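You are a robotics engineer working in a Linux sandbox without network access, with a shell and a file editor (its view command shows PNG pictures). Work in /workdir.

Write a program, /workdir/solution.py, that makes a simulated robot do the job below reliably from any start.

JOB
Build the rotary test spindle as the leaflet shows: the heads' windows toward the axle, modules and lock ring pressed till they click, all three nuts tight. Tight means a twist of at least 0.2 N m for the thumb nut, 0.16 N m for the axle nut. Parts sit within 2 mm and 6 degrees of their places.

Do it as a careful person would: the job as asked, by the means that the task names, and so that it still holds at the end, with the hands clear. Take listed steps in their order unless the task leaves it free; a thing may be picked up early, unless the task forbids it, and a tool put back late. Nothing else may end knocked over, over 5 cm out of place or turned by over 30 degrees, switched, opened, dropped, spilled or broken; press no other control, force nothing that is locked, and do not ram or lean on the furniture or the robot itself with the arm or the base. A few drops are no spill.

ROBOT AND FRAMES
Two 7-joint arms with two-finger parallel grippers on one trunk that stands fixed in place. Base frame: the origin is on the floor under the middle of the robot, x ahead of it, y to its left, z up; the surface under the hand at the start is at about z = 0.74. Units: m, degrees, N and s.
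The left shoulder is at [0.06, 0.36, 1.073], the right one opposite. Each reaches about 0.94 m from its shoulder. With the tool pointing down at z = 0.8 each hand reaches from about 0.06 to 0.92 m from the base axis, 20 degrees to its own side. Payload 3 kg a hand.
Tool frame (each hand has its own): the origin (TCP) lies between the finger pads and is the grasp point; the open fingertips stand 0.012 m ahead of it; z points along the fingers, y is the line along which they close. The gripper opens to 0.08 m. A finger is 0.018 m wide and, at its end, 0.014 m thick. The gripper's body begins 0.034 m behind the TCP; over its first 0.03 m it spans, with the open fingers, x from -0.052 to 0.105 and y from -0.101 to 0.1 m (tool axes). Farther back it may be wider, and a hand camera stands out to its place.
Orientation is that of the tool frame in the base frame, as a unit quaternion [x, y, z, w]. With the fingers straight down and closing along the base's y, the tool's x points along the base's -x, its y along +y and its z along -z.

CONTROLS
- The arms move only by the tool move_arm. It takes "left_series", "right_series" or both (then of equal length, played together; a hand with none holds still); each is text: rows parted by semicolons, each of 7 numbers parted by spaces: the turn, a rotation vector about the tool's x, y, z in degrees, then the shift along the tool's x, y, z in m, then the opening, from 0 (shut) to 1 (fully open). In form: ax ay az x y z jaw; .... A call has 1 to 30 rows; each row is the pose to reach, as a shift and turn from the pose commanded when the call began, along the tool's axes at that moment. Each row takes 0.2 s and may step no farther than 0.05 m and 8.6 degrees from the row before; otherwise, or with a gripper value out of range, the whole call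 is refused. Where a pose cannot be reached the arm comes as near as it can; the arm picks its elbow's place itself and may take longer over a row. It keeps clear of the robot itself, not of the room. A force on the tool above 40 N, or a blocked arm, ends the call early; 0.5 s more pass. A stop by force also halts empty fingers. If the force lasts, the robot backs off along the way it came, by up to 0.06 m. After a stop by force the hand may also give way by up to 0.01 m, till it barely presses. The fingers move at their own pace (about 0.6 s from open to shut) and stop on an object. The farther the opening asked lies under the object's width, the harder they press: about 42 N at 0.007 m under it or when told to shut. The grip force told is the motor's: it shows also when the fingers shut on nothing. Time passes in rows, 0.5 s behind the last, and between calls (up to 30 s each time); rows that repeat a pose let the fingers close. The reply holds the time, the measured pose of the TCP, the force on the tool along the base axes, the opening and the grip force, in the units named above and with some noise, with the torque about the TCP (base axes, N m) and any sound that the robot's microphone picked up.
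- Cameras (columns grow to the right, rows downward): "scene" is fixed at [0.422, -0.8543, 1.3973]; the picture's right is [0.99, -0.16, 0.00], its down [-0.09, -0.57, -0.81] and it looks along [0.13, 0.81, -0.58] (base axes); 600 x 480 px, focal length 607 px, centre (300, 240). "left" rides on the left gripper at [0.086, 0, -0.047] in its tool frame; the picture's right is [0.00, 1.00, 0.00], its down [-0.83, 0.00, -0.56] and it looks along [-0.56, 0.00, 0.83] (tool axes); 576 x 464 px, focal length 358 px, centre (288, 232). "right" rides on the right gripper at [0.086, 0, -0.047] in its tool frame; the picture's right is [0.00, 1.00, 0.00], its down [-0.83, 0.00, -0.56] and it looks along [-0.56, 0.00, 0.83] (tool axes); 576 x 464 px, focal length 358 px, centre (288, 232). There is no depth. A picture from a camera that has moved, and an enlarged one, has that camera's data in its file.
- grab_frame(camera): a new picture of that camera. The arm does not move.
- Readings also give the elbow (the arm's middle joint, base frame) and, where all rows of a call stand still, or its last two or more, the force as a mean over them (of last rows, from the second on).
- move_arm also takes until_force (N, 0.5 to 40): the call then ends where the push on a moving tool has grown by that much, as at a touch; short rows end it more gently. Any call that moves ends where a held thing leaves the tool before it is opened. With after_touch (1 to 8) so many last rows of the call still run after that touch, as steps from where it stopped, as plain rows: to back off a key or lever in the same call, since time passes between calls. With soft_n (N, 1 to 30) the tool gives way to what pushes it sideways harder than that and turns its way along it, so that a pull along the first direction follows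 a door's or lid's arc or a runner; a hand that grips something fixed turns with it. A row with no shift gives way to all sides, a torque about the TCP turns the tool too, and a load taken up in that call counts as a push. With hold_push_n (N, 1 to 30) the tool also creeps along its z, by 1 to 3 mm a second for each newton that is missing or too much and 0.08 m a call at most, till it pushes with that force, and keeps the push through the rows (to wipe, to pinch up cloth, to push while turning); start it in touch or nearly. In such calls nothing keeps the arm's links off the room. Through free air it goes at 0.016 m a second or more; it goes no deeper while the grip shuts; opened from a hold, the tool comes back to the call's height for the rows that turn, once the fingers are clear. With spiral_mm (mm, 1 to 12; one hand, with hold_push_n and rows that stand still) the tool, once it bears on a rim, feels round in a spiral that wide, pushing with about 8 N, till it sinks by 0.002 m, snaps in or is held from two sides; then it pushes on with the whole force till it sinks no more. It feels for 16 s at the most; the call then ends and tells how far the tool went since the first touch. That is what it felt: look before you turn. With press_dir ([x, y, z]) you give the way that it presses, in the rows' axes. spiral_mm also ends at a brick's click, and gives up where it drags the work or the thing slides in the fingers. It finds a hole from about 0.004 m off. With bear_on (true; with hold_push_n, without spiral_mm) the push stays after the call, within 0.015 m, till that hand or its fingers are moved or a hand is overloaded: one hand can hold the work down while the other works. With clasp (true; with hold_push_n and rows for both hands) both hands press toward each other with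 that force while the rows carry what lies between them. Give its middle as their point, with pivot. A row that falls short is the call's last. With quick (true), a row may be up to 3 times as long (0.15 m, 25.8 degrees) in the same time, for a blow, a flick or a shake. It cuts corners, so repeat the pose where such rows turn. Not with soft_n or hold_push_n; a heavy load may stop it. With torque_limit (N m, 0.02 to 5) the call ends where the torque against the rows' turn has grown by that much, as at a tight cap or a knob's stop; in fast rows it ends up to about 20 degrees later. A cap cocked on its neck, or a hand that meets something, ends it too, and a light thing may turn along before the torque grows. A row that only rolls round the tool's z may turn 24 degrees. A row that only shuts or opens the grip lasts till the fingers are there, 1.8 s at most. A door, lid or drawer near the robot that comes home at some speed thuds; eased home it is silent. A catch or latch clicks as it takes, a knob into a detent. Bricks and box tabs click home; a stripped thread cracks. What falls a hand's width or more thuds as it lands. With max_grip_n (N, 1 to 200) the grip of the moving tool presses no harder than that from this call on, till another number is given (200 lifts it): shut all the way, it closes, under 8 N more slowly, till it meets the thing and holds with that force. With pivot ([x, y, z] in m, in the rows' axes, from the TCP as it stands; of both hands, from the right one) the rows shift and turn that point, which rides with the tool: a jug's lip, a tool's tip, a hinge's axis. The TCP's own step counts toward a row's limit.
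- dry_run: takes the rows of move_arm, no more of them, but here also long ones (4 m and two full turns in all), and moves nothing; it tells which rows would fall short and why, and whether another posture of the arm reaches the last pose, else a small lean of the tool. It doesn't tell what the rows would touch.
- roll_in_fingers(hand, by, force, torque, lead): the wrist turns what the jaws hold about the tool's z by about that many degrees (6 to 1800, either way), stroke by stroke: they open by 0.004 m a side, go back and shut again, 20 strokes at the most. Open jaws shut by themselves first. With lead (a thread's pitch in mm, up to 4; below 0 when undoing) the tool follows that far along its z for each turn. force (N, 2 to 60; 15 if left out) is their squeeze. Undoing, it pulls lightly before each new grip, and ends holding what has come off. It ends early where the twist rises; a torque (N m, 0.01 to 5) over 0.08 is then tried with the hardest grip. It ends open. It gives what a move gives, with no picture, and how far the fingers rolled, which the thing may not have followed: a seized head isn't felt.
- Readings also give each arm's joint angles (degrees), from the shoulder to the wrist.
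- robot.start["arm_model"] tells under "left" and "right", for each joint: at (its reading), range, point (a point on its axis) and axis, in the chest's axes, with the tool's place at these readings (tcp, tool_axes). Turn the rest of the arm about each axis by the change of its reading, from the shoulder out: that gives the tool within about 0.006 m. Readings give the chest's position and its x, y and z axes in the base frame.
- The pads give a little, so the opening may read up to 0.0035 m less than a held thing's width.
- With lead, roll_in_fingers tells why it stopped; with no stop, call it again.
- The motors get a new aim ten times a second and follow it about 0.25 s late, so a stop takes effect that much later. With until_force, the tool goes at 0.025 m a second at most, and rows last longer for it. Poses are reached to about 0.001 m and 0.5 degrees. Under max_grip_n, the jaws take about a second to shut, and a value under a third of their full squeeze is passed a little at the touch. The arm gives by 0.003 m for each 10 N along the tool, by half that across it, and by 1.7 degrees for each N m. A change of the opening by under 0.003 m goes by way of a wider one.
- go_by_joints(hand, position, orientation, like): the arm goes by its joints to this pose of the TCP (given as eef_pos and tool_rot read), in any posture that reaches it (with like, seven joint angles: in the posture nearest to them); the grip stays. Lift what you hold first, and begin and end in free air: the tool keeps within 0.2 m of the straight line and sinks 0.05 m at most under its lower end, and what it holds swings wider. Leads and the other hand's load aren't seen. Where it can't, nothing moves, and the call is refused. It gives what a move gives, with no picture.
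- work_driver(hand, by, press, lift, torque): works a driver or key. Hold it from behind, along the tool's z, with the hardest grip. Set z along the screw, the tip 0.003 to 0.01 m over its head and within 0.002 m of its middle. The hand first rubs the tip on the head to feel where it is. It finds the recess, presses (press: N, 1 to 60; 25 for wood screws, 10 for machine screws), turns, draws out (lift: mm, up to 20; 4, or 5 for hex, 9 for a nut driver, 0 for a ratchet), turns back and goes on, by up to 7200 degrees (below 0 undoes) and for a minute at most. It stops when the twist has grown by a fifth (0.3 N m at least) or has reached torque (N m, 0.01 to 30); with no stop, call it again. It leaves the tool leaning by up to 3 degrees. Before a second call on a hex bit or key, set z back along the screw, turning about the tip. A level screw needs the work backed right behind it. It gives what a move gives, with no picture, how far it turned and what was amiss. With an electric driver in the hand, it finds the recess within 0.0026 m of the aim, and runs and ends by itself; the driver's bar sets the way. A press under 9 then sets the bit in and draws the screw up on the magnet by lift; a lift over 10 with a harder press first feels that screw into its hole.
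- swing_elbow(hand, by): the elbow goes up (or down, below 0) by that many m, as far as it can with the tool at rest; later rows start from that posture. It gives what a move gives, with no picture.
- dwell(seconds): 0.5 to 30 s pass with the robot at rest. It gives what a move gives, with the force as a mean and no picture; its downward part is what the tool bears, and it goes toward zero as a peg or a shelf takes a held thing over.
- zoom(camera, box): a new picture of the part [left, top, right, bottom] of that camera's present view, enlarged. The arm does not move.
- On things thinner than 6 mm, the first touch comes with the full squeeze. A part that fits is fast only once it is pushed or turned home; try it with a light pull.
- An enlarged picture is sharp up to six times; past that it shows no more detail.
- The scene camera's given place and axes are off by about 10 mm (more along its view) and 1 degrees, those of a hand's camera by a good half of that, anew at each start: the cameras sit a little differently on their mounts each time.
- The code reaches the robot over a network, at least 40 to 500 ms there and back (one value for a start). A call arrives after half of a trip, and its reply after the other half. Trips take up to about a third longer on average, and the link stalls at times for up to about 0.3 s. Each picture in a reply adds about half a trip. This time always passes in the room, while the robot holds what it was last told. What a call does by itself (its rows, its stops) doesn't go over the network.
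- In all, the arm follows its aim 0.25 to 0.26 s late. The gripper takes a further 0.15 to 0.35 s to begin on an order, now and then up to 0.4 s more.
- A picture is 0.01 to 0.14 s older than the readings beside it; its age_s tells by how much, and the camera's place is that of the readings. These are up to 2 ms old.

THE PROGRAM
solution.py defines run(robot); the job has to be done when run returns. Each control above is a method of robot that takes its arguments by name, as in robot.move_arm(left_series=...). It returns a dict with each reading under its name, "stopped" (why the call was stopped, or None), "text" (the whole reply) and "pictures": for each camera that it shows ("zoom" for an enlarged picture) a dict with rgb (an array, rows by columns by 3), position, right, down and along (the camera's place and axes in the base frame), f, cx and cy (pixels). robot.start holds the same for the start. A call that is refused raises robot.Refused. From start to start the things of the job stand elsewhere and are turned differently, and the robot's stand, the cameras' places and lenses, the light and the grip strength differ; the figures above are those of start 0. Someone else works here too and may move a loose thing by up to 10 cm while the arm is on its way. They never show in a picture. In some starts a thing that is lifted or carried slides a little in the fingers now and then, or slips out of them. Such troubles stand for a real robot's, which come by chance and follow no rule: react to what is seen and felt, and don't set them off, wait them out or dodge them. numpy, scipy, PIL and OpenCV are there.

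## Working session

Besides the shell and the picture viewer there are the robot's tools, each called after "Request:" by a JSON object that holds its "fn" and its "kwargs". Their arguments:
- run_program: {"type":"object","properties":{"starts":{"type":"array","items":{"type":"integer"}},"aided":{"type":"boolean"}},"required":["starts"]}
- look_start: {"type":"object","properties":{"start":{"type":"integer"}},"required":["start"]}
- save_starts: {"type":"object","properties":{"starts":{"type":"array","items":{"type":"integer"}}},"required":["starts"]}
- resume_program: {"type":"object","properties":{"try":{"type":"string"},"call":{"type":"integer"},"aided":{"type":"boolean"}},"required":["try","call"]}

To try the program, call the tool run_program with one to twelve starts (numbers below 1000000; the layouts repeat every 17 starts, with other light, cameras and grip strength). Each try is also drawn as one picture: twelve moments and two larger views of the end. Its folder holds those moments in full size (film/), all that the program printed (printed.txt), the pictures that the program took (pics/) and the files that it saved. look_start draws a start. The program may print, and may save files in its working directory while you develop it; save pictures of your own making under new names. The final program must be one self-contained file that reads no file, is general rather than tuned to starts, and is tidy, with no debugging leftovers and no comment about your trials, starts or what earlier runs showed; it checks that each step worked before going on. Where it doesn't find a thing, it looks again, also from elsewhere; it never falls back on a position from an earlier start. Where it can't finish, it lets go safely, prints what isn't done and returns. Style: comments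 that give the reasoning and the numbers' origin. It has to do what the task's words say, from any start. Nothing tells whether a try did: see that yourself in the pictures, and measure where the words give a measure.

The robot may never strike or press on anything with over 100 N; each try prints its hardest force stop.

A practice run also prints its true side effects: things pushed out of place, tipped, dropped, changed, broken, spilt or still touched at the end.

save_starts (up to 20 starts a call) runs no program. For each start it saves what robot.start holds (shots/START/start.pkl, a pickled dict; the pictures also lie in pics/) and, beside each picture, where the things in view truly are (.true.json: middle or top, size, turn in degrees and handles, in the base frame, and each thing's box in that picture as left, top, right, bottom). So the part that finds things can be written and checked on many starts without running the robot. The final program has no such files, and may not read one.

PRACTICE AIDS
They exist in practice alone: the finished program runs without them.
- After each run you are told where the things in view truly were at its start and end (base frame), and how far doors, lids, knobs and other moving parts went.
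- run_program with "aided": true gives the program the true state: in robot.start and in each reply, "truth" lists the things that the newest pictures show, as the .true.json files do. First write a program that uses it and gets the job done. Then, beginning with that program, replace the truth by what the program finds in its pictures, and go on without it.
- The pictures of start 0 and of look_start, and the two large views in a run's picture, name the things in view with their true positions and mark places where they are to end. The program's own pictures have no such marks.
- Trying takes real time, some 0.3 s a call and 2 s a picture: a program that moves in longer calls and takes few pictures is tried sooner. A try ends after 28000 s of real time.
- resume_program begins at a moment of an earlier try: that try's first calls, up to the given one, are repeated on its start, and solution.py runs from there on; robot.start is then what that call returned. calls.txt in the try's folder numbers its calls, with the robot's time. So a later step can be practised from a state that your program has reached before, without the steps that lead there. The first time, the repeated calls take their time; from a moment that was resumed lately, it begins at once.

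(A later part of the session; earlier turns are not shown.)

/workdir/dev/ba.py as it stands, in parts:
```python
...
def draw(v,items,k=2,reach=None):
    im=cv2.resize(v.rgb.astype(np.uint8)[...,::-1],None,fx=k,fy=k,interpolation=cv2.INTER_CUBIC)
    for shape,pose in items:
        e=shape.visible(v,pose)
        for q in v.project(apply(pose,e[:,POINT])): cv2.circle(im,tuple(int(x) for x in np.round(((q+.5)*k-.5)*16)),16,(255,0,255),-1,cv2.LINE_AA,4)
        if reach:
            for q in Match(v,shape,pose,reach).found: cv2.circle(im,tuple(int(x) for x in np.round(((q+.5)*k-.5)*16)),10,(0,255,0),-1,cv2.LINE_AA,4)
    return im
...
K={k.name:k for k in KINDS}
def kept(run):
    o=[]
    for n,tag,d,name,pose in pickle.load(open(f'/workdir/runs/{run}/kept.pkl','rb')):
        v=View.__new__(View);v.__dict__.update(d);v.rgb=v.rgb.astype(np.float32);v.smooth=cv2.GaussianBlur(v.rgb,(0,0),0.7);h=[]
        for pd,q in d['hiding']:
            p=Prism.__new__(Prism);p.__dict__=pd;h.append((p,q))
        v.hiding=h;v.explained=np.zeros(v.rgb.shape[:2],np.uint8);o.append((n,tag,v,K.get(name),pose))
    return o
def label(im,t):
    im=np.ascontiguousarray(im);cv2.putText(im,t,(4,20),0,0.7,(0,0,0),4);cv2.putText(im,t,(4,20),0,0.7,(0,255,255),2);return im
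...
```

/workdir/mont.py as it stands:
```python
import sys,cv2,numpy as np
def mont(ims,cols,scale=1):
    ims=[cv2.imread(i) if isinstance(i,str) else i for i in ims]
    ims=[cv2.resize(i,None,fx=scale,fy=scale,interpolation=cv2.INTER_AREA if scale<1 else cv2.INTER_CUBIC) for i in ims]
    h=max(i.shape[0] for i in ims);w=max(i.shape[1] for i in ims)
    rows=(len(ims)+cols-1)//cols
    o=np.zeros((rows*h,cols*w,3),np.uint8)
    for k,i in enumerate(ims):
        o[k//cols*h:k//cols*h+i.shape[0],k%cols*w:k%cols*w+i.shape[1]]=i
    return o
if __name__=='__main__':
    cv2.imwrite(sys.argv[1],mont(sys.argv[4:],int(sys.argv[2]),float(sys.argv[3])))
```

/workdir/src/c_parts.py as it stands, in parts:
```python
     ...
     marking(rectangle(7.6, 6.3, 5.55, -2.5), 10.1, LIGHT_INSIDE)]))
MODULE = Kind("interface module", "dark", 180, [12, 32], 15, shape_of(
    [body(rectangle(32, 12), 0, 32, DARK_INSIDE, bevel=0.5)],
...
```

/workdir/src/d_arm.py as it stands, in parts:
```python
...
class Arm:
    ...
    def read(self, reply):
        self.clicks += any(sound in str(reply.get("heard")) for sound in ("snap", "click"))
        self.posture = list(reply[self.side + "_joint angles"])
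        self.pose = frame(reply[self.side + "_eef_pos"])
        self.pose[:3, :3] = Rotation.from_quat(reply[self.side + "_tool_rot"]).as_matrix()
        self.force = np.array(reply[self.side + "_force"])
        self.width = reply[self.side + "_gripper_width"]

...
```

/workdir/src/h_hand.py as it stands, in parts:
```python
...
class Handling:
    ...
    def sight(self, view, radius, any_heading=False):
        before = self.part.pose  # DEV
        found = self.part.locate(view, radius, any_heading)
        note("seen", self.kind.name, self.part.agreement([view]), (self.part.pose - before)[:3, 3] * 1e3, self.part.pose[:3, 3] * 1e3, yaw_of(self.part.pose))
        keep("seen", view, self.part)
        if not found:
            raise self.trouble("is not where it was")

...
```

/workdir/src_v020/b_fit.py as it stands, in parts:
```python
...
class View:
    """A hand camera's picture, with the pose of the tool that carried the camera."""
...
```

```bash
cd /workdir && python3 dev/sum.py 023 | sed 's/interface //g; s/spindle //g; s/ is not where it was/ NWIW/g; s/missing/M/g' | cut -c1-210; grep -B3 -A1 "passed its limit" runs/023_start0/log.txt | cut -c1-300
```

```text
== 023_start0 <@21>
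61 spac !M 'bearing spacer' ?(664,-44,764 t90 0.94)
101 spac STAGE
114 spac STAGE
128 modu !M 'module' ?(642,107,746 t90 0.82)
169 modu !no plan ?(719,73,763 t164 0.45) ?(642,107,746 t90 0.80)
203 modu !no plan !M 'module' ?(642,107,746 t90 0.81)
231 modu !no plan !M 'module' ?(642,107,746 t90 0.76)
260 modu !no plan !M 'module' ?(642,112,746 t91 0.46) !left arm fell short of its goal !M 'module' ?(642,111,746 t91 0.50) !left arm fell short of its goal !M 'module' ?(642,108,746 t91 0.80)
355 modu !no plan !M 'module' ?(642,107,746 t91 0.80)
384 modu !no plan
384 leve !probe the bubble level NWIW !M 'module' ?(700,306,750 t0 0.98)
421 nut !right arm fell short of its goal B2.3,0.1 !M 'module' ?(636,-43,767 t39 0.96)
471 nut STAGE
484 nut STAGE
498 hub !M 'hub' ?(610,-95,764 t118 0.29) ?(593,-191,752 t147 0.27) ?(766,-224,810 t141 0.24) ?(630,-50,815 t152 0.20) ?(584,-325,763 t172 0.94)
566 hub !hub has been turned !M 'module', 'hub' ?(584,-325,763 t171 0.96)
604 hub <606 go_by_joints hand=right position=[0.> !hub could not be got between the fingers !M 'module', 'hub' ?(585,-325,763 t172 0.93)
644 hub <646 go_by_joints hand=right position=[0.> !hub could not be got between the fingers !M 'module', 'hub' ?(586,-323,763 t172 0.92)
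684 hub !hub could not be got between the fingers !M 'module', 'hub' ?(588,-325,763 t173 0.95)
722 hub <724 go_by_joints hand=right position=[0.> !hub could not be got between the fingers !M 'module', 'hub' ?(599,-323,761 t179 0.88)
762 hub !hub has been turned !M 'module', 'hub' ?(631,-385,798 t172 0.20) ?(599,-323,761 t179 0.92)
803 hub !hub could not be got between the fingers !M 'module', 'hub' ?(598,-324,761 t179 0.88)
842 hub !hub could not be got between the fingers !real time 2913 cpu 681 sim 2066
== 023_start1
41 brac ?(500,151,747 t0 0.77)
82 brac STAGE
95 brac STAGE
109 hub !M 'hub' ?(641,107,778 t123 0.32) ?(594,59,816 t150 0.25) ?(625,33,822 t155 0.25) ?(516,152,758 t115 0.41) ?(558,167,748 t129 0.26) ?(562,91,811 t147 0.23)
179 hub !none found !M 'hub' ?(641,108,778 t120 0.35) ?(649,-5,822 t159 0.19) ?(595,55,807 t154 0.22) !left arm fell short of its goal !M 'hub' ?(596,-59,821 t150 0.19) ?(634,7,816 t120 0.20) ?(589,124,818 t144
287 hub !none found !M 'hub' ?(641,107,777 t120 0.33) ?(592,61,819 t149 0.19) ?(594,-26,821 t145 0.25) ?(628,53,812 t166 0.24) ?(564,88,813 t152 0.20) ?(591,13,820 t145 0.21)
348 hub !none found !M 'hub' ?(642,107,779 t122 0.32) ?(649,-8,813 t158 0.21) ?(570,-16,818 t137 0.17) ?(586,23,821 t113 0.32) ?(586,126,822 t134 0.22) ?(627,-7,823 t157 0.22)
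411 hub !none found !M 'hub' ?(596,-62,822 t150 0.28) ?(683,16,816 t166 0.22) ?(596,90,810 t114 0.31) ?(568,-15,815 t137 0.16) ?(643,107,778 t123 0.33) ?(591,34,812 t179 0.15)
475 hub !none found !M 'hub' ?(645,105,772 t119 0.34) ?(559,69,809 t151 0.23) ?(594,-28,821 t151 0.20) ?(649,-5,822 t144 0.16) ?(546,118,824 t144 0.16) ?(591,11,820 t145 0.20)
536 hub !none found !M 'hub' ?(642,107,777 t121 0.29) ?(675,76,810 t152 0.21) ?(571,-16,820 t136 0.15) ?(514,92,820 t114 0.20) ?(627,-6,824 t157 0.18) ?(553,122,790 t125 0.30)
599 hub !none found
599 head !M 'hub' ?(666,106,755 t106 0.68) ?(529,148,768 t92 0.57) ?(556,144,745 t0 0.82)
655 head !read head could not be got between the fingers !M 'hub' ?(556,144,745 t0 0.82)
695 head !read head could not be got between the fingers !M 'read head', 'hub' ?(516,176,750 t179 0.51) ?(556,144,745 t0 0.83)
741 head STAGE
757 head !read head NWIW !M 'hub' ?(436,142,745 t0 0.88)
794 head STAGE <@805> ! 15 (right hand): the held thing left the tool; the !M 'hub' ?(444,150,745 t0 0.88)
837 head STAGE
852 modu !M 'hub' ?(460,59,756 t90 0.92)
894 modu STAGE !right arm fell short of its goal STAGE !right arm fell short of its goal STAGE !right arm fell short of its goal STAGE !right arm fell short of its goal STAGE !right arm fell short of its goal S
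931 nut <thud> !probe the right arm fell short of its goal STAGE !M 'hub' !real time 3341 cpu 676 sim 2436
== 023_start16
41 head ?(617,-92,761 t0 0.97)
83 head STAGE
97 head STAGE
112 disc ?(651,-233,837 t68 0.33) ?(604,-177,826 t91 0.32) ?(686,-180,839 t92 0.28) ?(619,-228,747 t21 0.50) ?(569,-73,823 t46 0.18) ?(563,-76,830 t68 0.18)
183 disc !none found ?(613,-229,743 t176 0.57) ?(618,-226,753 t19 0.39) ?(638,26,819 t47 0.39) ?(553,-92,807 t71 0.50) ?(656,-83,846 t90 0.23) ?(605,-171,821 t91 0.35)
242 disc !none found ?(613,-228,743 t177 0.57) <272 go_by_joints hand=right position=[0.> ?(640,26,819 t45 0.36) ?(562,-91,828 t69 0.20) ?(609,-209,819 t45 0.32) ?(655,-84,846 t89 0.23) ?(612,-228,747 t20 0.41)
302 disc !none found ?(613,-228,743 t176 0.58) <332 go_by_joints hand=right position=[0.> ?(525,-22,840 t89 0.22) ?(618,-226,754 t20 0.43) ?(604,49,783 t69 0.50) ?(618,-225,754 t22 0.44) ?(652,-84,848 t96 0.24)
363 disc !none found ?(613,-229,743 t177 0.58) <393 go_by_joints hand=right position=[0.> ?(617,-195,791 t91 0.43) ?(652,27,825 t120 0.32) ?(521,-34,837 t89 0.15) ?(655,-83,844 t91 0.23) ?(606,-169,816 t90 0.34
424 disc !none found ?(651,-233,837 t68 0.34) <454 go_by_joints hand=right position=[0.> ?(655,30,823 t120 0.35) ?(514,-24,836 t90 0.12) ?(618,-225,755 t18 0.42) ?(656,-86,844 t91 0.23) ?(605,-176,826 t91 0.30)
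484 disc !none found ?(613,-229,743 t176 0.59) <514 go_by_joints hand=right position=[0.> ?(645,21,835 t90 0.30) ?(627,-216,822 t45 0.31) ?(553,-90,807 t71 0.49) ?(598,-167,835 t91 0.30) ?(635,-88,856 t89 0.29)
545 disc !none found ?(613,-228,743 t177 0.57) <575 go_by_joints hand=right position=[0.> ?(618,-226,755 t19 0.41) ?(637,26,820 t45 0.35) ?(553,-90,806 t71 0.52) ?(561,-79,856 t70 0.18) ?(605,-168,818 t91 0.32)
606 disc !none found
606 modu !left arm fell short of its goal !M 'module' ?(617,15,740 t172 0.26) ?(618,177,750 t91 0.99)
658 modu STAGE
674 modu STAGE
689 hub !M 'hub' ?(498,-113,747 t174 0.40) ?(571,-114,825 t148 0.16) ?(651,-34,818 t162 0.16) ?(638,-148,785 t121 0.32) ?(598,4,812 t178 0.20) ?(587,-169,820 t120 0.48)
768 hub !none found !M 'hub' ?(594,-153,775 t178 0.28) ?(595,8,822 t152 0.22) ?(641,-3,759 t164 0.24) ?(499,-121,760 t104 0.70)
818 hub STAGE
833 hub !hub NWIW !M 'hub' ?(444,-94,764 t113 0.49) ?(585,-170,819 t117 0.43) ?(591,26,810 t153 0.16) ?(545,-248,741 t169 0.31) ?(664,-158,777 t172 0.21) ?(560,76,800 t172 0.24)
903 hub !none found !M 'hub' ?(590,7,819 t148 0.21) ?(594,-161,822 t150 0.35) ?(624,-78,820 t145 0.20) ?(599,-143,819 t149 0.28) ?(629,-174,822 t146 0.29) !right arm fell short of its goal !M 'hub' ?(592,-144,8
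1122 hub !none found
1122 leve !probe the left arm fell short of its goal STAGE !M 'hub' !real time 4020 cpu 839 sim 3000
== 023_start3
41 nut ?(591,75,763 t0 0.92)
82 nut STAGE
96 disc <@105> !probe  10 (right hand): the held thing left the tool; ?(648,-237,750 t0 0.71)
137 brac B-1.3,0.1 !M 'head bracket' ?(623,135,762 t15 0.85)
186 brac STAGE
201 brac STAGE
217 head ?(529,411,745 t0 0.92)
259 head STAGE
274 bear ?(481,-165,744 t0 1.00)
318 bear STAGE !real time 1090 cpu 200 sim 718
== 023_start4
41 head ?(784,-423,744 t75 0.53) ?(673,9,749 t104 0.73)
89 head !no plan ?(598,-113,759 t109 0.36) ?(542,-19,736 t51 0.71) ?(674,10,748 t103 0.71)
129 head !no plan ?(711,-174,756 t14 0.76) ?(597,-86,751 t165 0.51) ?(674,9,745 t176 0.89)
169 head !read head NWIW ?(851,-271,743 t47 0.74) ?(675,9,745 t103 0.71)
206 head !no plan ?(584,-125,751 t106 0.49) !right arm fell short of its goal !M 'read head' ?(596,-104,754 t97 0.59) !right arm fell short of its goal ?(485,-222,742 t75 0.86) !right arm fell short of its goal
337 leve B-1.9,0.3 ?(579,-131,746 t0 0.82)
386 leve STAGE
401 disc ?(647,-395,750 t0 0.76)
443 disc STAGE !right arm fell short of its goal STAGE !right arm fell short of its goal <thud> !right arm fell short of its goal ?(513,92,746 t0 0.69)
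496 disc !code disc could not be got between the fingers ?(513,92,746 t0 0.69)
536 disc !code disc could not be got between the fingers ?(513,92,746 t0 0.77)
576 disc !code disc could not be got between the fingers ?(513,92,746 t0 0.61)
616 disc !code disc could not be got between the fingers ?(513,92,746 t0 0.72)
656 disc !code disc could not be got between the fingers
664 ring !M 'read head' ?(571,-237,746 t0 0.91)
706 ring STAGE !right arm fell short of its goal STAGE !right arm fell short of its goal STAGE !right arm fell short of its goal STAGE !right arm fell short of its goal <thud> !M 'lock ring' ?(568,62,755 t72 0.
764 ring !none found !M 'lock ring' ?(710,-158,767 t68 0.08)
793 ring !none found !M 'lock ring' ?(710,-158,767 t68 0.09)
822 ring !none found !M 'lock ring' ?(711,-160,765 t68 0.09)
851 ring !none found
851 nut !M 'lock ring' ?(510,-392,749 t0 0.90)
893 nut !axle nut NWIW !M 'lock ring' ?(475,-429,749 t0 0.92)
930 nut STAGE !real time 3297 cpu 730 sim 2346
== 023_start9
41 nut !probe the right arm fell short of its goal STAGE
80 modu !M 'module' ?(567,336,750 t91 0.99)
121 modu !module NWIW !M 'module' ?(517,322,771 t176 0.37) ?(595,397,750 t91 0.96)
162 modu STAGE
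175 modu STAGE
189 spac <191 go_by_joints hand=left position=[0.4> ?(655,-93,746 t0 0.92)
233 spac STAGE
247 brac B-0.5,0.1 !M 'head bracket' ?(606,149,757 t23 0.78)
294 brac STAGE
308 brac STAGE
322 head B0.2,0.1 ?(579,163,745 t0 0.81)
368 head STAGE !real time 1306 cpu 227 sim 822
18 move_arm left=11:-10.48 -18.11 -59.36 25.68 -44.44 9.172 1 -> t=31.9 p=[643.2,-4.0,906.4] yaw=58.2 z=[0.1,0.2] F=[-0.3,0.3,-0.3] T=[0.02,0.01,0.01] w=80.0 g=0.1 q=[37,35,-6,94,4,52,88]  
19 grab_frame camera=left ->   
20 move_arm left=18:0.01522 0.02157 103.2 -27.5 58.64 122.6 0.05 -> t=36.4 p=[607.6,50.1,782.8] yaw=-45.0 z=[-0.0,0.3] F=[0.5,-0.3,-0.8] T=[-0.03,0.01,-0.02] w=4.0 g=0.1 q=[20,40,10,108,-12,34,-8]  
21 move_arm left=9:0.00954 -0.01683 0.01025 -0.076 -0.024 24.93 0.05 until_force=3.0 -> t=38.3 p=[607.7,50.0,768.3] yaw=-45.0 z=[-0.0,0.3] F=[-1.3,0.4,1.6] T=[-0.02,0.01,-0.03] w=4.0 g=0.1 q=[20,41,10,107,-12,33,-8] STOP stops so far: 1, the hardest at 40 N | stopped in row 7 (left hand): the force 
22 move_arm left=20:7.067 10.6 -64.75 459 164.8 -259.7 1 -> t=42.9 p=[400.7,490.3,1030.5] yaw=19.9 z=[-11.2,-4.0] F=[-0.6,-0.8,-0.4] T=[0.0,0.0,0.01] w=79.9 g=0.2 q=[-12,-22,-8,146,-3,68,2]  stops so far: 1, the hardest at 40 N
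```

```bash
cd /workdir && grep -h -B1 "TROUBLE.*fell short" runs/023_*/log.txt | grep -v "^--\|TROUBLE" | sed -e 's/move_arm //; s/=[0-9]*:.*-> t=[0-9.]*//; s/F=.*q=/q=/' | awk '{k=$2 substr($3,1,5) substr($4,1,7); if(!(k in s)){s[k]=1; print}}' | cut -c1-260; python3 - <<'E'
import pickle
s=pickle.load(open('/workdir/shots/0/start.pkl','rb'))
for k in('left','right'): print({a:b for a,b in s['arm_model'][k].items() if k=='left' or a=='range'})
E
```

```text
293 left p=[707.1,49.7,875.3] yaw=-51.9 z=[-5.0,4.9] q=[164,-89,-89,71,-88,98,3]  left hand out of reach, approached as far as the arm can: row 13 (row 13: joint 1 at its end (1 is at the shoulder); short by 0.001 m and 5.0 degrees) | stops so far: 1, the hard
326 left p=[707.9,50.3,874.3] yaw=-52.4 z=[-4.9,5.1] q=[164,-87,-92,71,-85,96,2]  left hand out of reach, approached as far as the arm can: row 13 (row 13: joint 1 at its end (1 is at the shoulder); short by 0.002 m and 6.0 degrees) | stops so far: 1, the hard
434 right p=[657.8,-21.2,848.8] yaw=73.9 z=[-10.6,-37.0] q=[39,75,-5,31,-20,108,-38]  stops so far: 1, the hardest at 40 N
225 left p=[638.1,-17.1,875.3] yaw=-88.2 z=[-0.0,5.6] q=[164,-86,-92,85,-88,93,-20]  left hand out of reach, approached as far as the arm can: row 9 (row 9: joint 1 at its end (1 is at the shoulder); short by 0.002 m and 7.0 degrees)
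903 right p=[426.4,57.2,821.0] yaw=143.2 z=[30.2,-12.8] q=[164,-99,-94,126,-127,115,-37]  right hand out of reach, approached as far as the arm can: row 17 (row 17: joint 1, 2 at its end (1 is at the shoulder); short by 0.004 m and 7.0 degrees)
915 right p=[425.6,55.3,947.9] yaw=141.8 z=[29.8,-14.3] q=[164,-65,-89,124,-95,100,-33]  right hand out of reach, approached as far as the arm can: row 1 (row 1: joint 1 at its end (1 is at the shoulder); short by 0.013 m and 3.0 degrees)
919 right p=[426.9,55.1,979.4] yaw=140.0 z=[29.4,-16.0] q=[164,-52,-91,122,-84,94,-34]  right hand out of reach, approached as far as the arm can: row 1 (row 1: joint 1 at its end (1 is at the shoulder); short by 0.016 m and 3.0 degrees)
923 right p=[426.4,55.2,1009.3] yaw=138.5 z=[28.8,-17.7] q=[164,-43,-92,119,-76,91,-37]  right hand out of reach, approached as far as the arm can: row 1 (row 1: joint 1 at its end (1 is at the shoulder); short by 0.012 m and 1.0 degrees)
927 right p=[426.5,55.9,1035.3] yaw=136.8 z=[28.3,-19.0] q=[164,-42,-90,117,-74,94,-38]  right hand out of reach, approached as far as the arm can: row 1 (row 1: joint 1 at its end (1 is at the shoulder); short by 0.008 m and 1.0 degrees)
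931 right p=[425.8,55.7,1060.5] yaw=135.6 z=[27.9,-20.5] q=[164,-35,-90,115,-68,92,-41]  right hand out of reach, approached as far as the arm can: row 1 (row 1: joint 1 at its end (1 is at the shoulder); short by 0.01 m and 1.0 degrees)
940 right p=[615.0,-98.0,833.8] yaw=70.8 z=[-9.2,-31.3] q=[164,-90,-93,82,-94,122,-5]  right hand out of reach, approached as far as the arm can: row 10 (row 10: joint 1 at its end (1 is at the shoulder); short by 0.011 m and 2.0 degrees)
619 left p=[624.0,111.8,846.4] yaw=-67.9 z=[-12.3,30.5] q=[164,-90,-91,80,-93,124,-6]  
964 right p=[643.8,14.9,875.2] yaw=93.2 z=[0.4,-5.6] q=[164,-90,-88,84,-92,97,-26]  right hand out of reach, approached as far as the arm can: row 8 (row 8: joint 1 at its end (1 is at the shoulder); short by 0.002 m and 5.0 degrees)
1011 right p=[645.1,10.7,875.5] yaw=83.7 z=[-0.6,-5.6] q=[164,-86,-92,83,-87,94,-17]  right hand out of reach, approached as far as the arm can: row 9 (row 9: joint 1 at its end (1 is at the shoulder); short by 0.002 m and 3.0 degrees)
1058 right p=[644.6,13.9,875.6] yaw=91.2 z=[0.1,-5.7] q=[164,-86,-92,84,-88,94,-24]  right hand out of reach, approached as far as the arm can: row 8 (row 8: joint 1 at its end (1 is at the shoulder); short by 0.001 m and 3.0 degrees)
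1133 left p=[604.7,63.9,827.2] yaw=-73.3 z=[-4.3,28.1] q=[164,-94,-89,87,-100,120,-3]  left hand out of reach, approached as far as the arm can: row 11 (row 11: joint 1 at its end (1 is at the shoulder); short by 0.007 m and 1.0 degrees)
238 right p=[657.7,-0.9,875.1] yaw=75.7 z=[-1.9,-5.6] q=[164,-86,-92,81,-87,95,-12]  right hand out of reach, approached as far as the arm can: row 10 (row 10: joint 1 at its end (1 is at the shoulder); short by 0.001 m and 3.0 degrees)
271 right p=[652.9,0.4,875.4] yaw=71.5 z=[-2.7,-5.5] q=[164,-89,-89,81,-89,98,-7]  right hand out of reach, approached as far as the arm can: row 11 (row 11: joint 1 at its end (1 is at the shoulder); short by 0.001 m and 6.0 degrees)
304 right p=[659.3,2.2,875.1] yaw=85.6 z=[-0.4,-5.5] q=[164,-86,-92,81,-88,94,-21]  right hand out of reach, approached as far as the arm can: row 9 (row 9: joint 1 at its end (1 is at the shoulder); short by 0.003 m and 6.0 degrees)
453 right p=[511.3,93.2,810.0] yaw=79.3 z=[0.2,0.1] q=[164,-99,-91,101,-99,91,5]  right hand out of reach, approached as far as the arm can: row 20 (row 20: joint 1, 2 at its end (1 is at the shoulder); short by 0.003 m and 0.0 degrees)
464 right p=[511.8,92.7,837.5] yaw=78.8 z=[0.2,-0.0] q=[164,-93,-92,101,-93,89,6]  
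716 right p=[518.6,91.4,799.7] yaw=84.7 z=[0.3,-0.0] q=[164,-99,-92,100,-99,89,-1]  right hand out of reach, approached as far as the arm can: row 15 (row 15: joint 1, 2 at its end (1 is at the shoulder); short by 0.009 m and 0.0 degrees)
50 right p=[662.8,-2.2,834.4] yaw=73.8 z=[-8.4,-34.1] q=[40,76,-7,30,-16,103,-36]  right hand out of reach, approached as far as the arm can: row 12 (row 12: the arm is stretched; short by 0.004 m and 3.0 degrees)
{'at': [6.02, -25.98, 8.08, 145.62, 4.07, 60.21, 11.27], 'range': [[-164.0, 164.0], [-99.0, 99.0], [-164.0, 164.0], [6.0, 174.0], [-164.0, 164.0], [-33.0, 179.0], [-209.0, 119.0]], 'point': [[0.06, 0.36, 0.0], [0.06, 0.36, 0.0], [-0.0777, 0.3745, 0.2841], [-0.0059, 0.3553, 0.3198], [0.3599, 0.2764, 0.2005], [0.3599, 0.2764, 0.2005], [0.4462, 0.2592, 0.0935]], 'axis': [[0.0, 0.0, -1.0], [0.105, 0.9945, 0.0], [0.4357, -0.046, -0.8989], [0.2295, 0.9714, 0.0616], [-0.8511, 0.1696, 0.4969], [0.1955, 0.9807, 0.0], [0.0, 0.0, 1.0]], 'slides': [False, False, False, False, False, False, False], 'tcp': [0.4462, 0.2592, -0.0065], 'tool_axes': [[-1.0, 0.0, 0.0], [0.0, 1.0, 0.0], [0.0, 0.0, -1.0]]}
{'range': [[-164.0, 164.0], [-99.0, 99.0], [-164.0, 164.0], [6.0, 174.0], [-164.0, 164.0], [-33.0, 179.0], [-209.0, 119.0]]}
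```

```bash
cd /workdir && cat > dev/t25.py <<'E'
import re,glob,sys
for run in sorted(glob.glob('runs/%s*'%sys.argv[1])):
    H={'left':[],'right':[]}
    for l in open(run+'/log.txt'):
        m=re.match(r'(\d+) (?:move_arm |go_by_joints hand=)(left|right).* p=(\[.*?\]).* q=(\[.*?\])',l)
        if not m: continue
        q=eval(m[4]);p=[round(x/10) for x in eval(m[3])];h=H[m[2]]
        if not h or max(abs(a-b) for a,b in zip(h[-1][1],p))>6 or 'go_by' in l: h.append((int(m[1]),p,q[:3]))
        else: continue
        if len(h)>1 and abs(q[0])>120 and abs(h[-2][2][0])<=120: print(run[-7:],m[2],m[1],' '.join(('%s%s'%(b,c)).replace(' ','') for a,b,c in h[-6:]))
E
python3 dev/t25.py 023 | head -24; grep -h "go_by" runs/023_*/log.txt | sed -e 's/position.*-> //; s/F=.*q=/q=/' | cut -c1-200| head -3
```

```text
_start0 left 206 [54,5,105][39,10,-10] [40,46,103][19,-28,-32] [71,5,89][38,41,-13] [64,12,87][39,29,-16] [40,43,103][48,-43,-52] [66,41,103][125,-33,-116]
_start0 left 212 [64,12,87][39,29,-16] [40,43,103][48,-43,-52] [66,41,103][125,-33,-116] [66,11,103][158,-45,-117] [40,12,103][104,-33,-65] [54,-1,105][162,-37,-110]
_start0 left 226 [66,41,103][125,-33,-116] [66,11,103][158,-45,-117] [40,12,103][104,-33,-65] [54,-1,105][162,-37,-110] [40,46,103][56,-55,-61] [65,12,87][145,-63,-107]
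_start0 left 237 [54,-1,105][162,-37,-110] [40,46,103][56,-55,-61] [65,12,87][145,-63,-107] [40,46,103][57,-57,-62] [66,44,103][115,-48,-102] [66,14,103][148,-50,-107]
_start0 left 241 [65,12,87][145,-63,-107] [40,46,103][57,-57,-62] [66,44,103][115,-48,-102] [66,14,103][148,-50,-107] [40,15,103][103,-47,-67] [54,2,105][150,-41,-101]
_start0 left 255 [66,44,103][115,-48,-102] [66,14,103][148,-50,-107] [40,15,103][103,-47,-67] [54,2,105][150,-41,-101] [40,46,103][61,-64,-64] [63,12,88][142,-70,-101]
_start0 left 266 [54,2,105][150,-41,-101] [40,46,103][61,-64,-64] [63,12,88][142,-70,-101] [40,46,103][56,-56,-62] [66,47,103][113,-47,-104] [66,17,103][142,-48,-106]
_start0 left 270 [63,12,88][142,-70,-101] [40,46,103][56,-56,-62] [66,47,103][113,-47,-104] [66,17,103][142,-48,-106] [40,18,103][94,-48,-63] [54,5,105][141,-37,-98]
_start0 left 284 [66,47,103][113,-47,-104] [66,17,103][142,-48,-106] [40,18,103][94,-48,-63] [54,5,105][141,-37,-98] [40,46,103][61,-64,-64] [65,11,88][144,-71,-101]
_start0 left 291 [40,18,103][94,-48,-63] [54,5,105][141,-37,-98] [40,46,103][61,-64,-64] [65,11,88][144,-71,-101] [40,46,103][57,-56,-62] [71,5,88][162,-70,-110]
_start0 left 299 [65,11,88][144,-71,-101] [40,46,103][57,-56,-62] [71,5,88][162,-70,-110] [40,46,103][70,-81,-64] [66,41,103][117,-71,-83] [66,11,103][152,-70,-88]
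_start0 left 317 [66,41,103][117,-71,-83] [66,11,103][152,-70,-88] [40,12,103][125,-73,-71] [54,-1,105][158,-66,-86] [40,46,103][70,-80,-64] [65,12,87][142,-83,-93]
_start0 left 324 [40,12,103][125,-73,-71] [54,-1,105][158,-66,-86] [40,46,103][70,-80,-64] [65,12,87][142,-83,-93] [40,46,103][57,-56,-62] [71,5,88][162,-70,-110]
_start0 left 332 [65,12,87][142,-83,-93] [40,46,103][57,-56,-62] [71,5,88][162,-70,-110] [40,46,103][70,-80,-65] [66,44,103][115,-70,-85] [66,14,103][146,-68,-89]
_start0 left 336 [71,5,88][162,-70,-110] [40,46,103][70,-80,-65] [66,44,103][115,-70,-85] [66,14,103][146,-68,-89] [40,15,103][116,-72,-70] [54,2,105][150,-64,-85]
_start0 left 350 [66,44,103][115,-70,-85] [66,14,103][146,-68,-89] [40,15,103][116,-72,-70] [54,2,105][150,-64,-85] [40,46,103][71,-82,-64] [64,12,87][141,-83,-93]
_start0 left 361 [54,2,105][150,-64,-85] [40,46,103][71,-82,-64] [64,12,87][141,-83,-93] [40,46,103][56,-56,-62] [66,47,103][112,-47,-104] [66,17,103][141,-47,-106]
_start0 left 365 [64,12,87][141,-83,-93] [40,46,103][56,-56,-62] [66,47,103][112,-47,-104] [66,17,103][141,-47,-106] [40,18,103][93,-48,-63] [54,5,105][141,-36,-98]
_start0 left 379 [66,47,103][112,-47,-104] [66,17,103][141,-47,-106] [40,18,103][93,-48,-63] [54,5,105][141,-36,-98] [40,46,103][61,-64,-63] [64,11,88][143,-70,-101]
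_start0 left 386 [40,18,103][93,-48,-63] [54,5,105][141,-36,-98] [40,46,103][61,-64,-63] [64,11,88][143,-70,-101] [40,46,103][57,-57,-62] [71,21,83][142,-68,-113]
_start0 left 398 [64,11,88][143,-70,-101] [40,46,103][57,-57,-62] [71,21,83][142,-68,-113] [40,46,103][56,-56,-61] [66,41,103][118,-47,-101] [66,11,103][155,-52,-108]
_start0 left 402 [71,21,83][142,-68,-113] [40,46,103][56,-56,-61] [66,41,103][118,-47,-101] [66,11,103][155,-52,-108] [40,12,103][113,-46,-70] [54,-1,105][159,-44,-103]
_start0 left 416 [66,41,103][118,-47,-101] [66,11,103][155,-52,-108] [40,12,103][113,-46,-70] [54,-1,105][159,-44,-103] [40,46,103][60,-63,-63] [70,31,87][127,-72,-102]
_start0 left 459 [54,-1,105][159,-44,-103] [40,46,103][60,-63,-63] [70,31,87][127,-72,-102] [40,46,103][55,-54,-61] [66,44,103][116,-46,-104] [66,14,103][149,-49,-108]
606 go_by_joints hand=right t=1490.4 p=[400.6,-459.8,1030.4] yaw=0.1 z=[-11.8,-0.1] q=[-14,-24,-1,148,-4,68,-13]  stops so far: 1, the hardest at 40 N
646 go_by_joints hand=right t=1583.1 p=[399.6,-459.9,1029.4] yaw=0.0 z=[-11.7,-0.1] q=[-14,-25,-1,148,-4,68,-13]  stops so far: 1, the hardest at 40 N
724 go_by_joints hand=right t=1758.5 p=[400.0,-460.0,1030.2] yaw=-0.1 z=[-11.8,0.1] q=[-14,-24,-1,148,-4,68,-13]  stops so far: 1, the hardest at 40 NTraceback (most recent call last):
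  File "/workdir/dev/t25.py", line 10, in <module>
    if len(h)>1 and abs(q[0])>120 and abs(h[-2][2][0])<=120: print(run[-7:],m[2],m[1],' '.join(('%s%s'%(b,c)).replace(' ','') for a,b,c in h[-6:]))
                                                             ~~~~~^^^^^^^^^^^^^^^^^^^^^^^^^^^^^^^^^^^^^^^^^^^^^^^^^^^^^^^^^^^^^^^^^^^^^^^^^^^^^^^^^
BrokenPipeError: [Errno 32] Broken pipe
```

```bash
cd /workdir && cat > dev/t26.py <<'E'
exec(open('/workdir/dev/ba.py').read())
ims=[]
for a in sys.argv[3:]:
    run,ns=a.split(':');ks=kept('0%s_start%s'%tuple(run.split('_')))
    for n in ns.split(','):
        n,_,back=n.partition('-')
        k=[k for k in ks if k[0]<=int(n)][-1-int(back or 0)];ims.append(label(draw(k[2],[],1),f'{run} {k[0]}'))
cv2.imwrite('/workdir/v/a.jpg',mont(ims,int(sys.argv[1]),float(sys.argv[2])))
E
grep -B3 "recognised spindle hub \[51[56]" runs/023_start1/log.txt | grep -o "^[0-9]* zoom" | head -2;grep -B3 "recognised spindle hub \[ 49[78]" runs/023_start16/log.txt | grep -o "^[0-9]* zoom" | head -2; grep -B3 "recognised code disc \[ 61[23]" runs/023_start16/log.txt | grep -o "^[0-9]* zoom" | head -2; python3 dev/t26.py 4 0.6 23_0:169,566,762 23_1:165 23_16:212,738 23_4:89,169,496,790 23_9:121,294
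```

```text
165 zoom
167 zoom
731 zoom
733 zoom
209 zoom
211 zoombash:  5723 Killed                     python3 dev/t26.py 4 0.6 23_0:169,566,762 23_1:165 23_16:212,738 23_4:89,169,496,790 23_9:121,294
```

View /workdir/v/a.jpg

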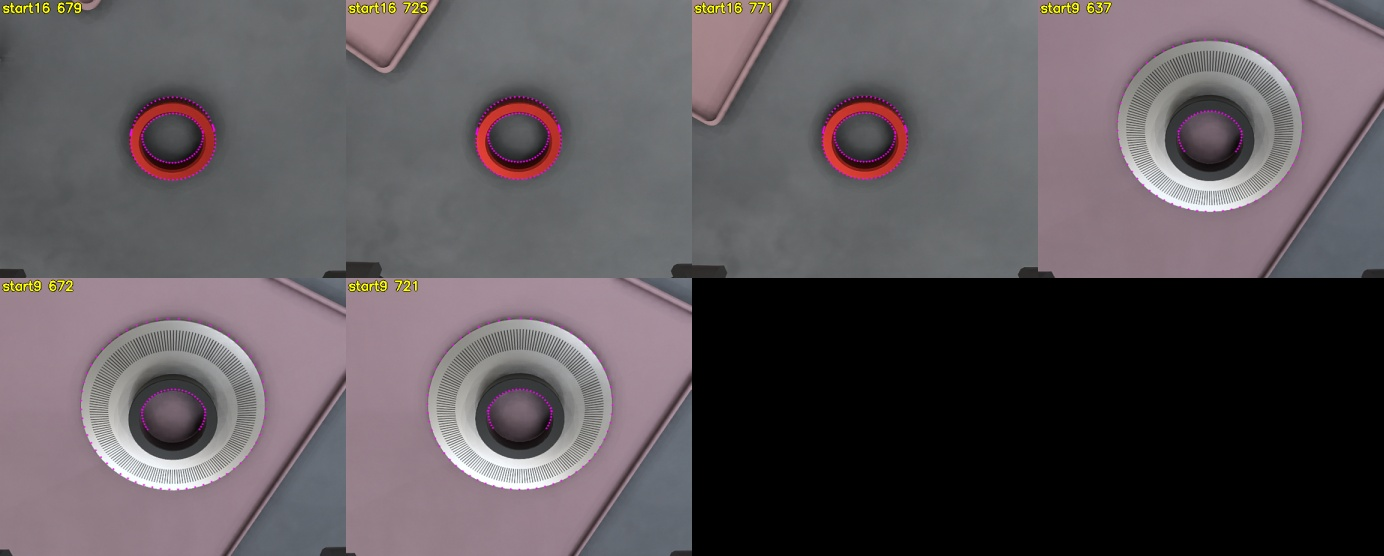

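```bash
cd /workdir && python3 - <<'E'
s=open('dev/ba.py').read()
s=s.replace("def kept(run):","def kept(run,lo=0,hi=10**6):").replace("        v=View.__new__(View);","        if not lo<=n<=hi: continue\n        v=View.__new__(View);")
open('dev/ba.py','w').write(s)
s=open('dev/t26.py').read()
s=s.replace(";ks=kept('0%s_start%s'%tuple(run.split('_')))","").replace("k=[k for k in ks if k[0]<=int(n)]","k=kept('0%s_start%s'%tuple(run.split('_')),int(n)-8,int(n))")
open('dev/t26.py','w').write(s)
E
python3 dev/t26.py 4 0.6 23_0:169,566,762 23_1:165 23_16:211,733 23_4:89,169,496,758 23_9:121,294
```

```text
(no output)
```

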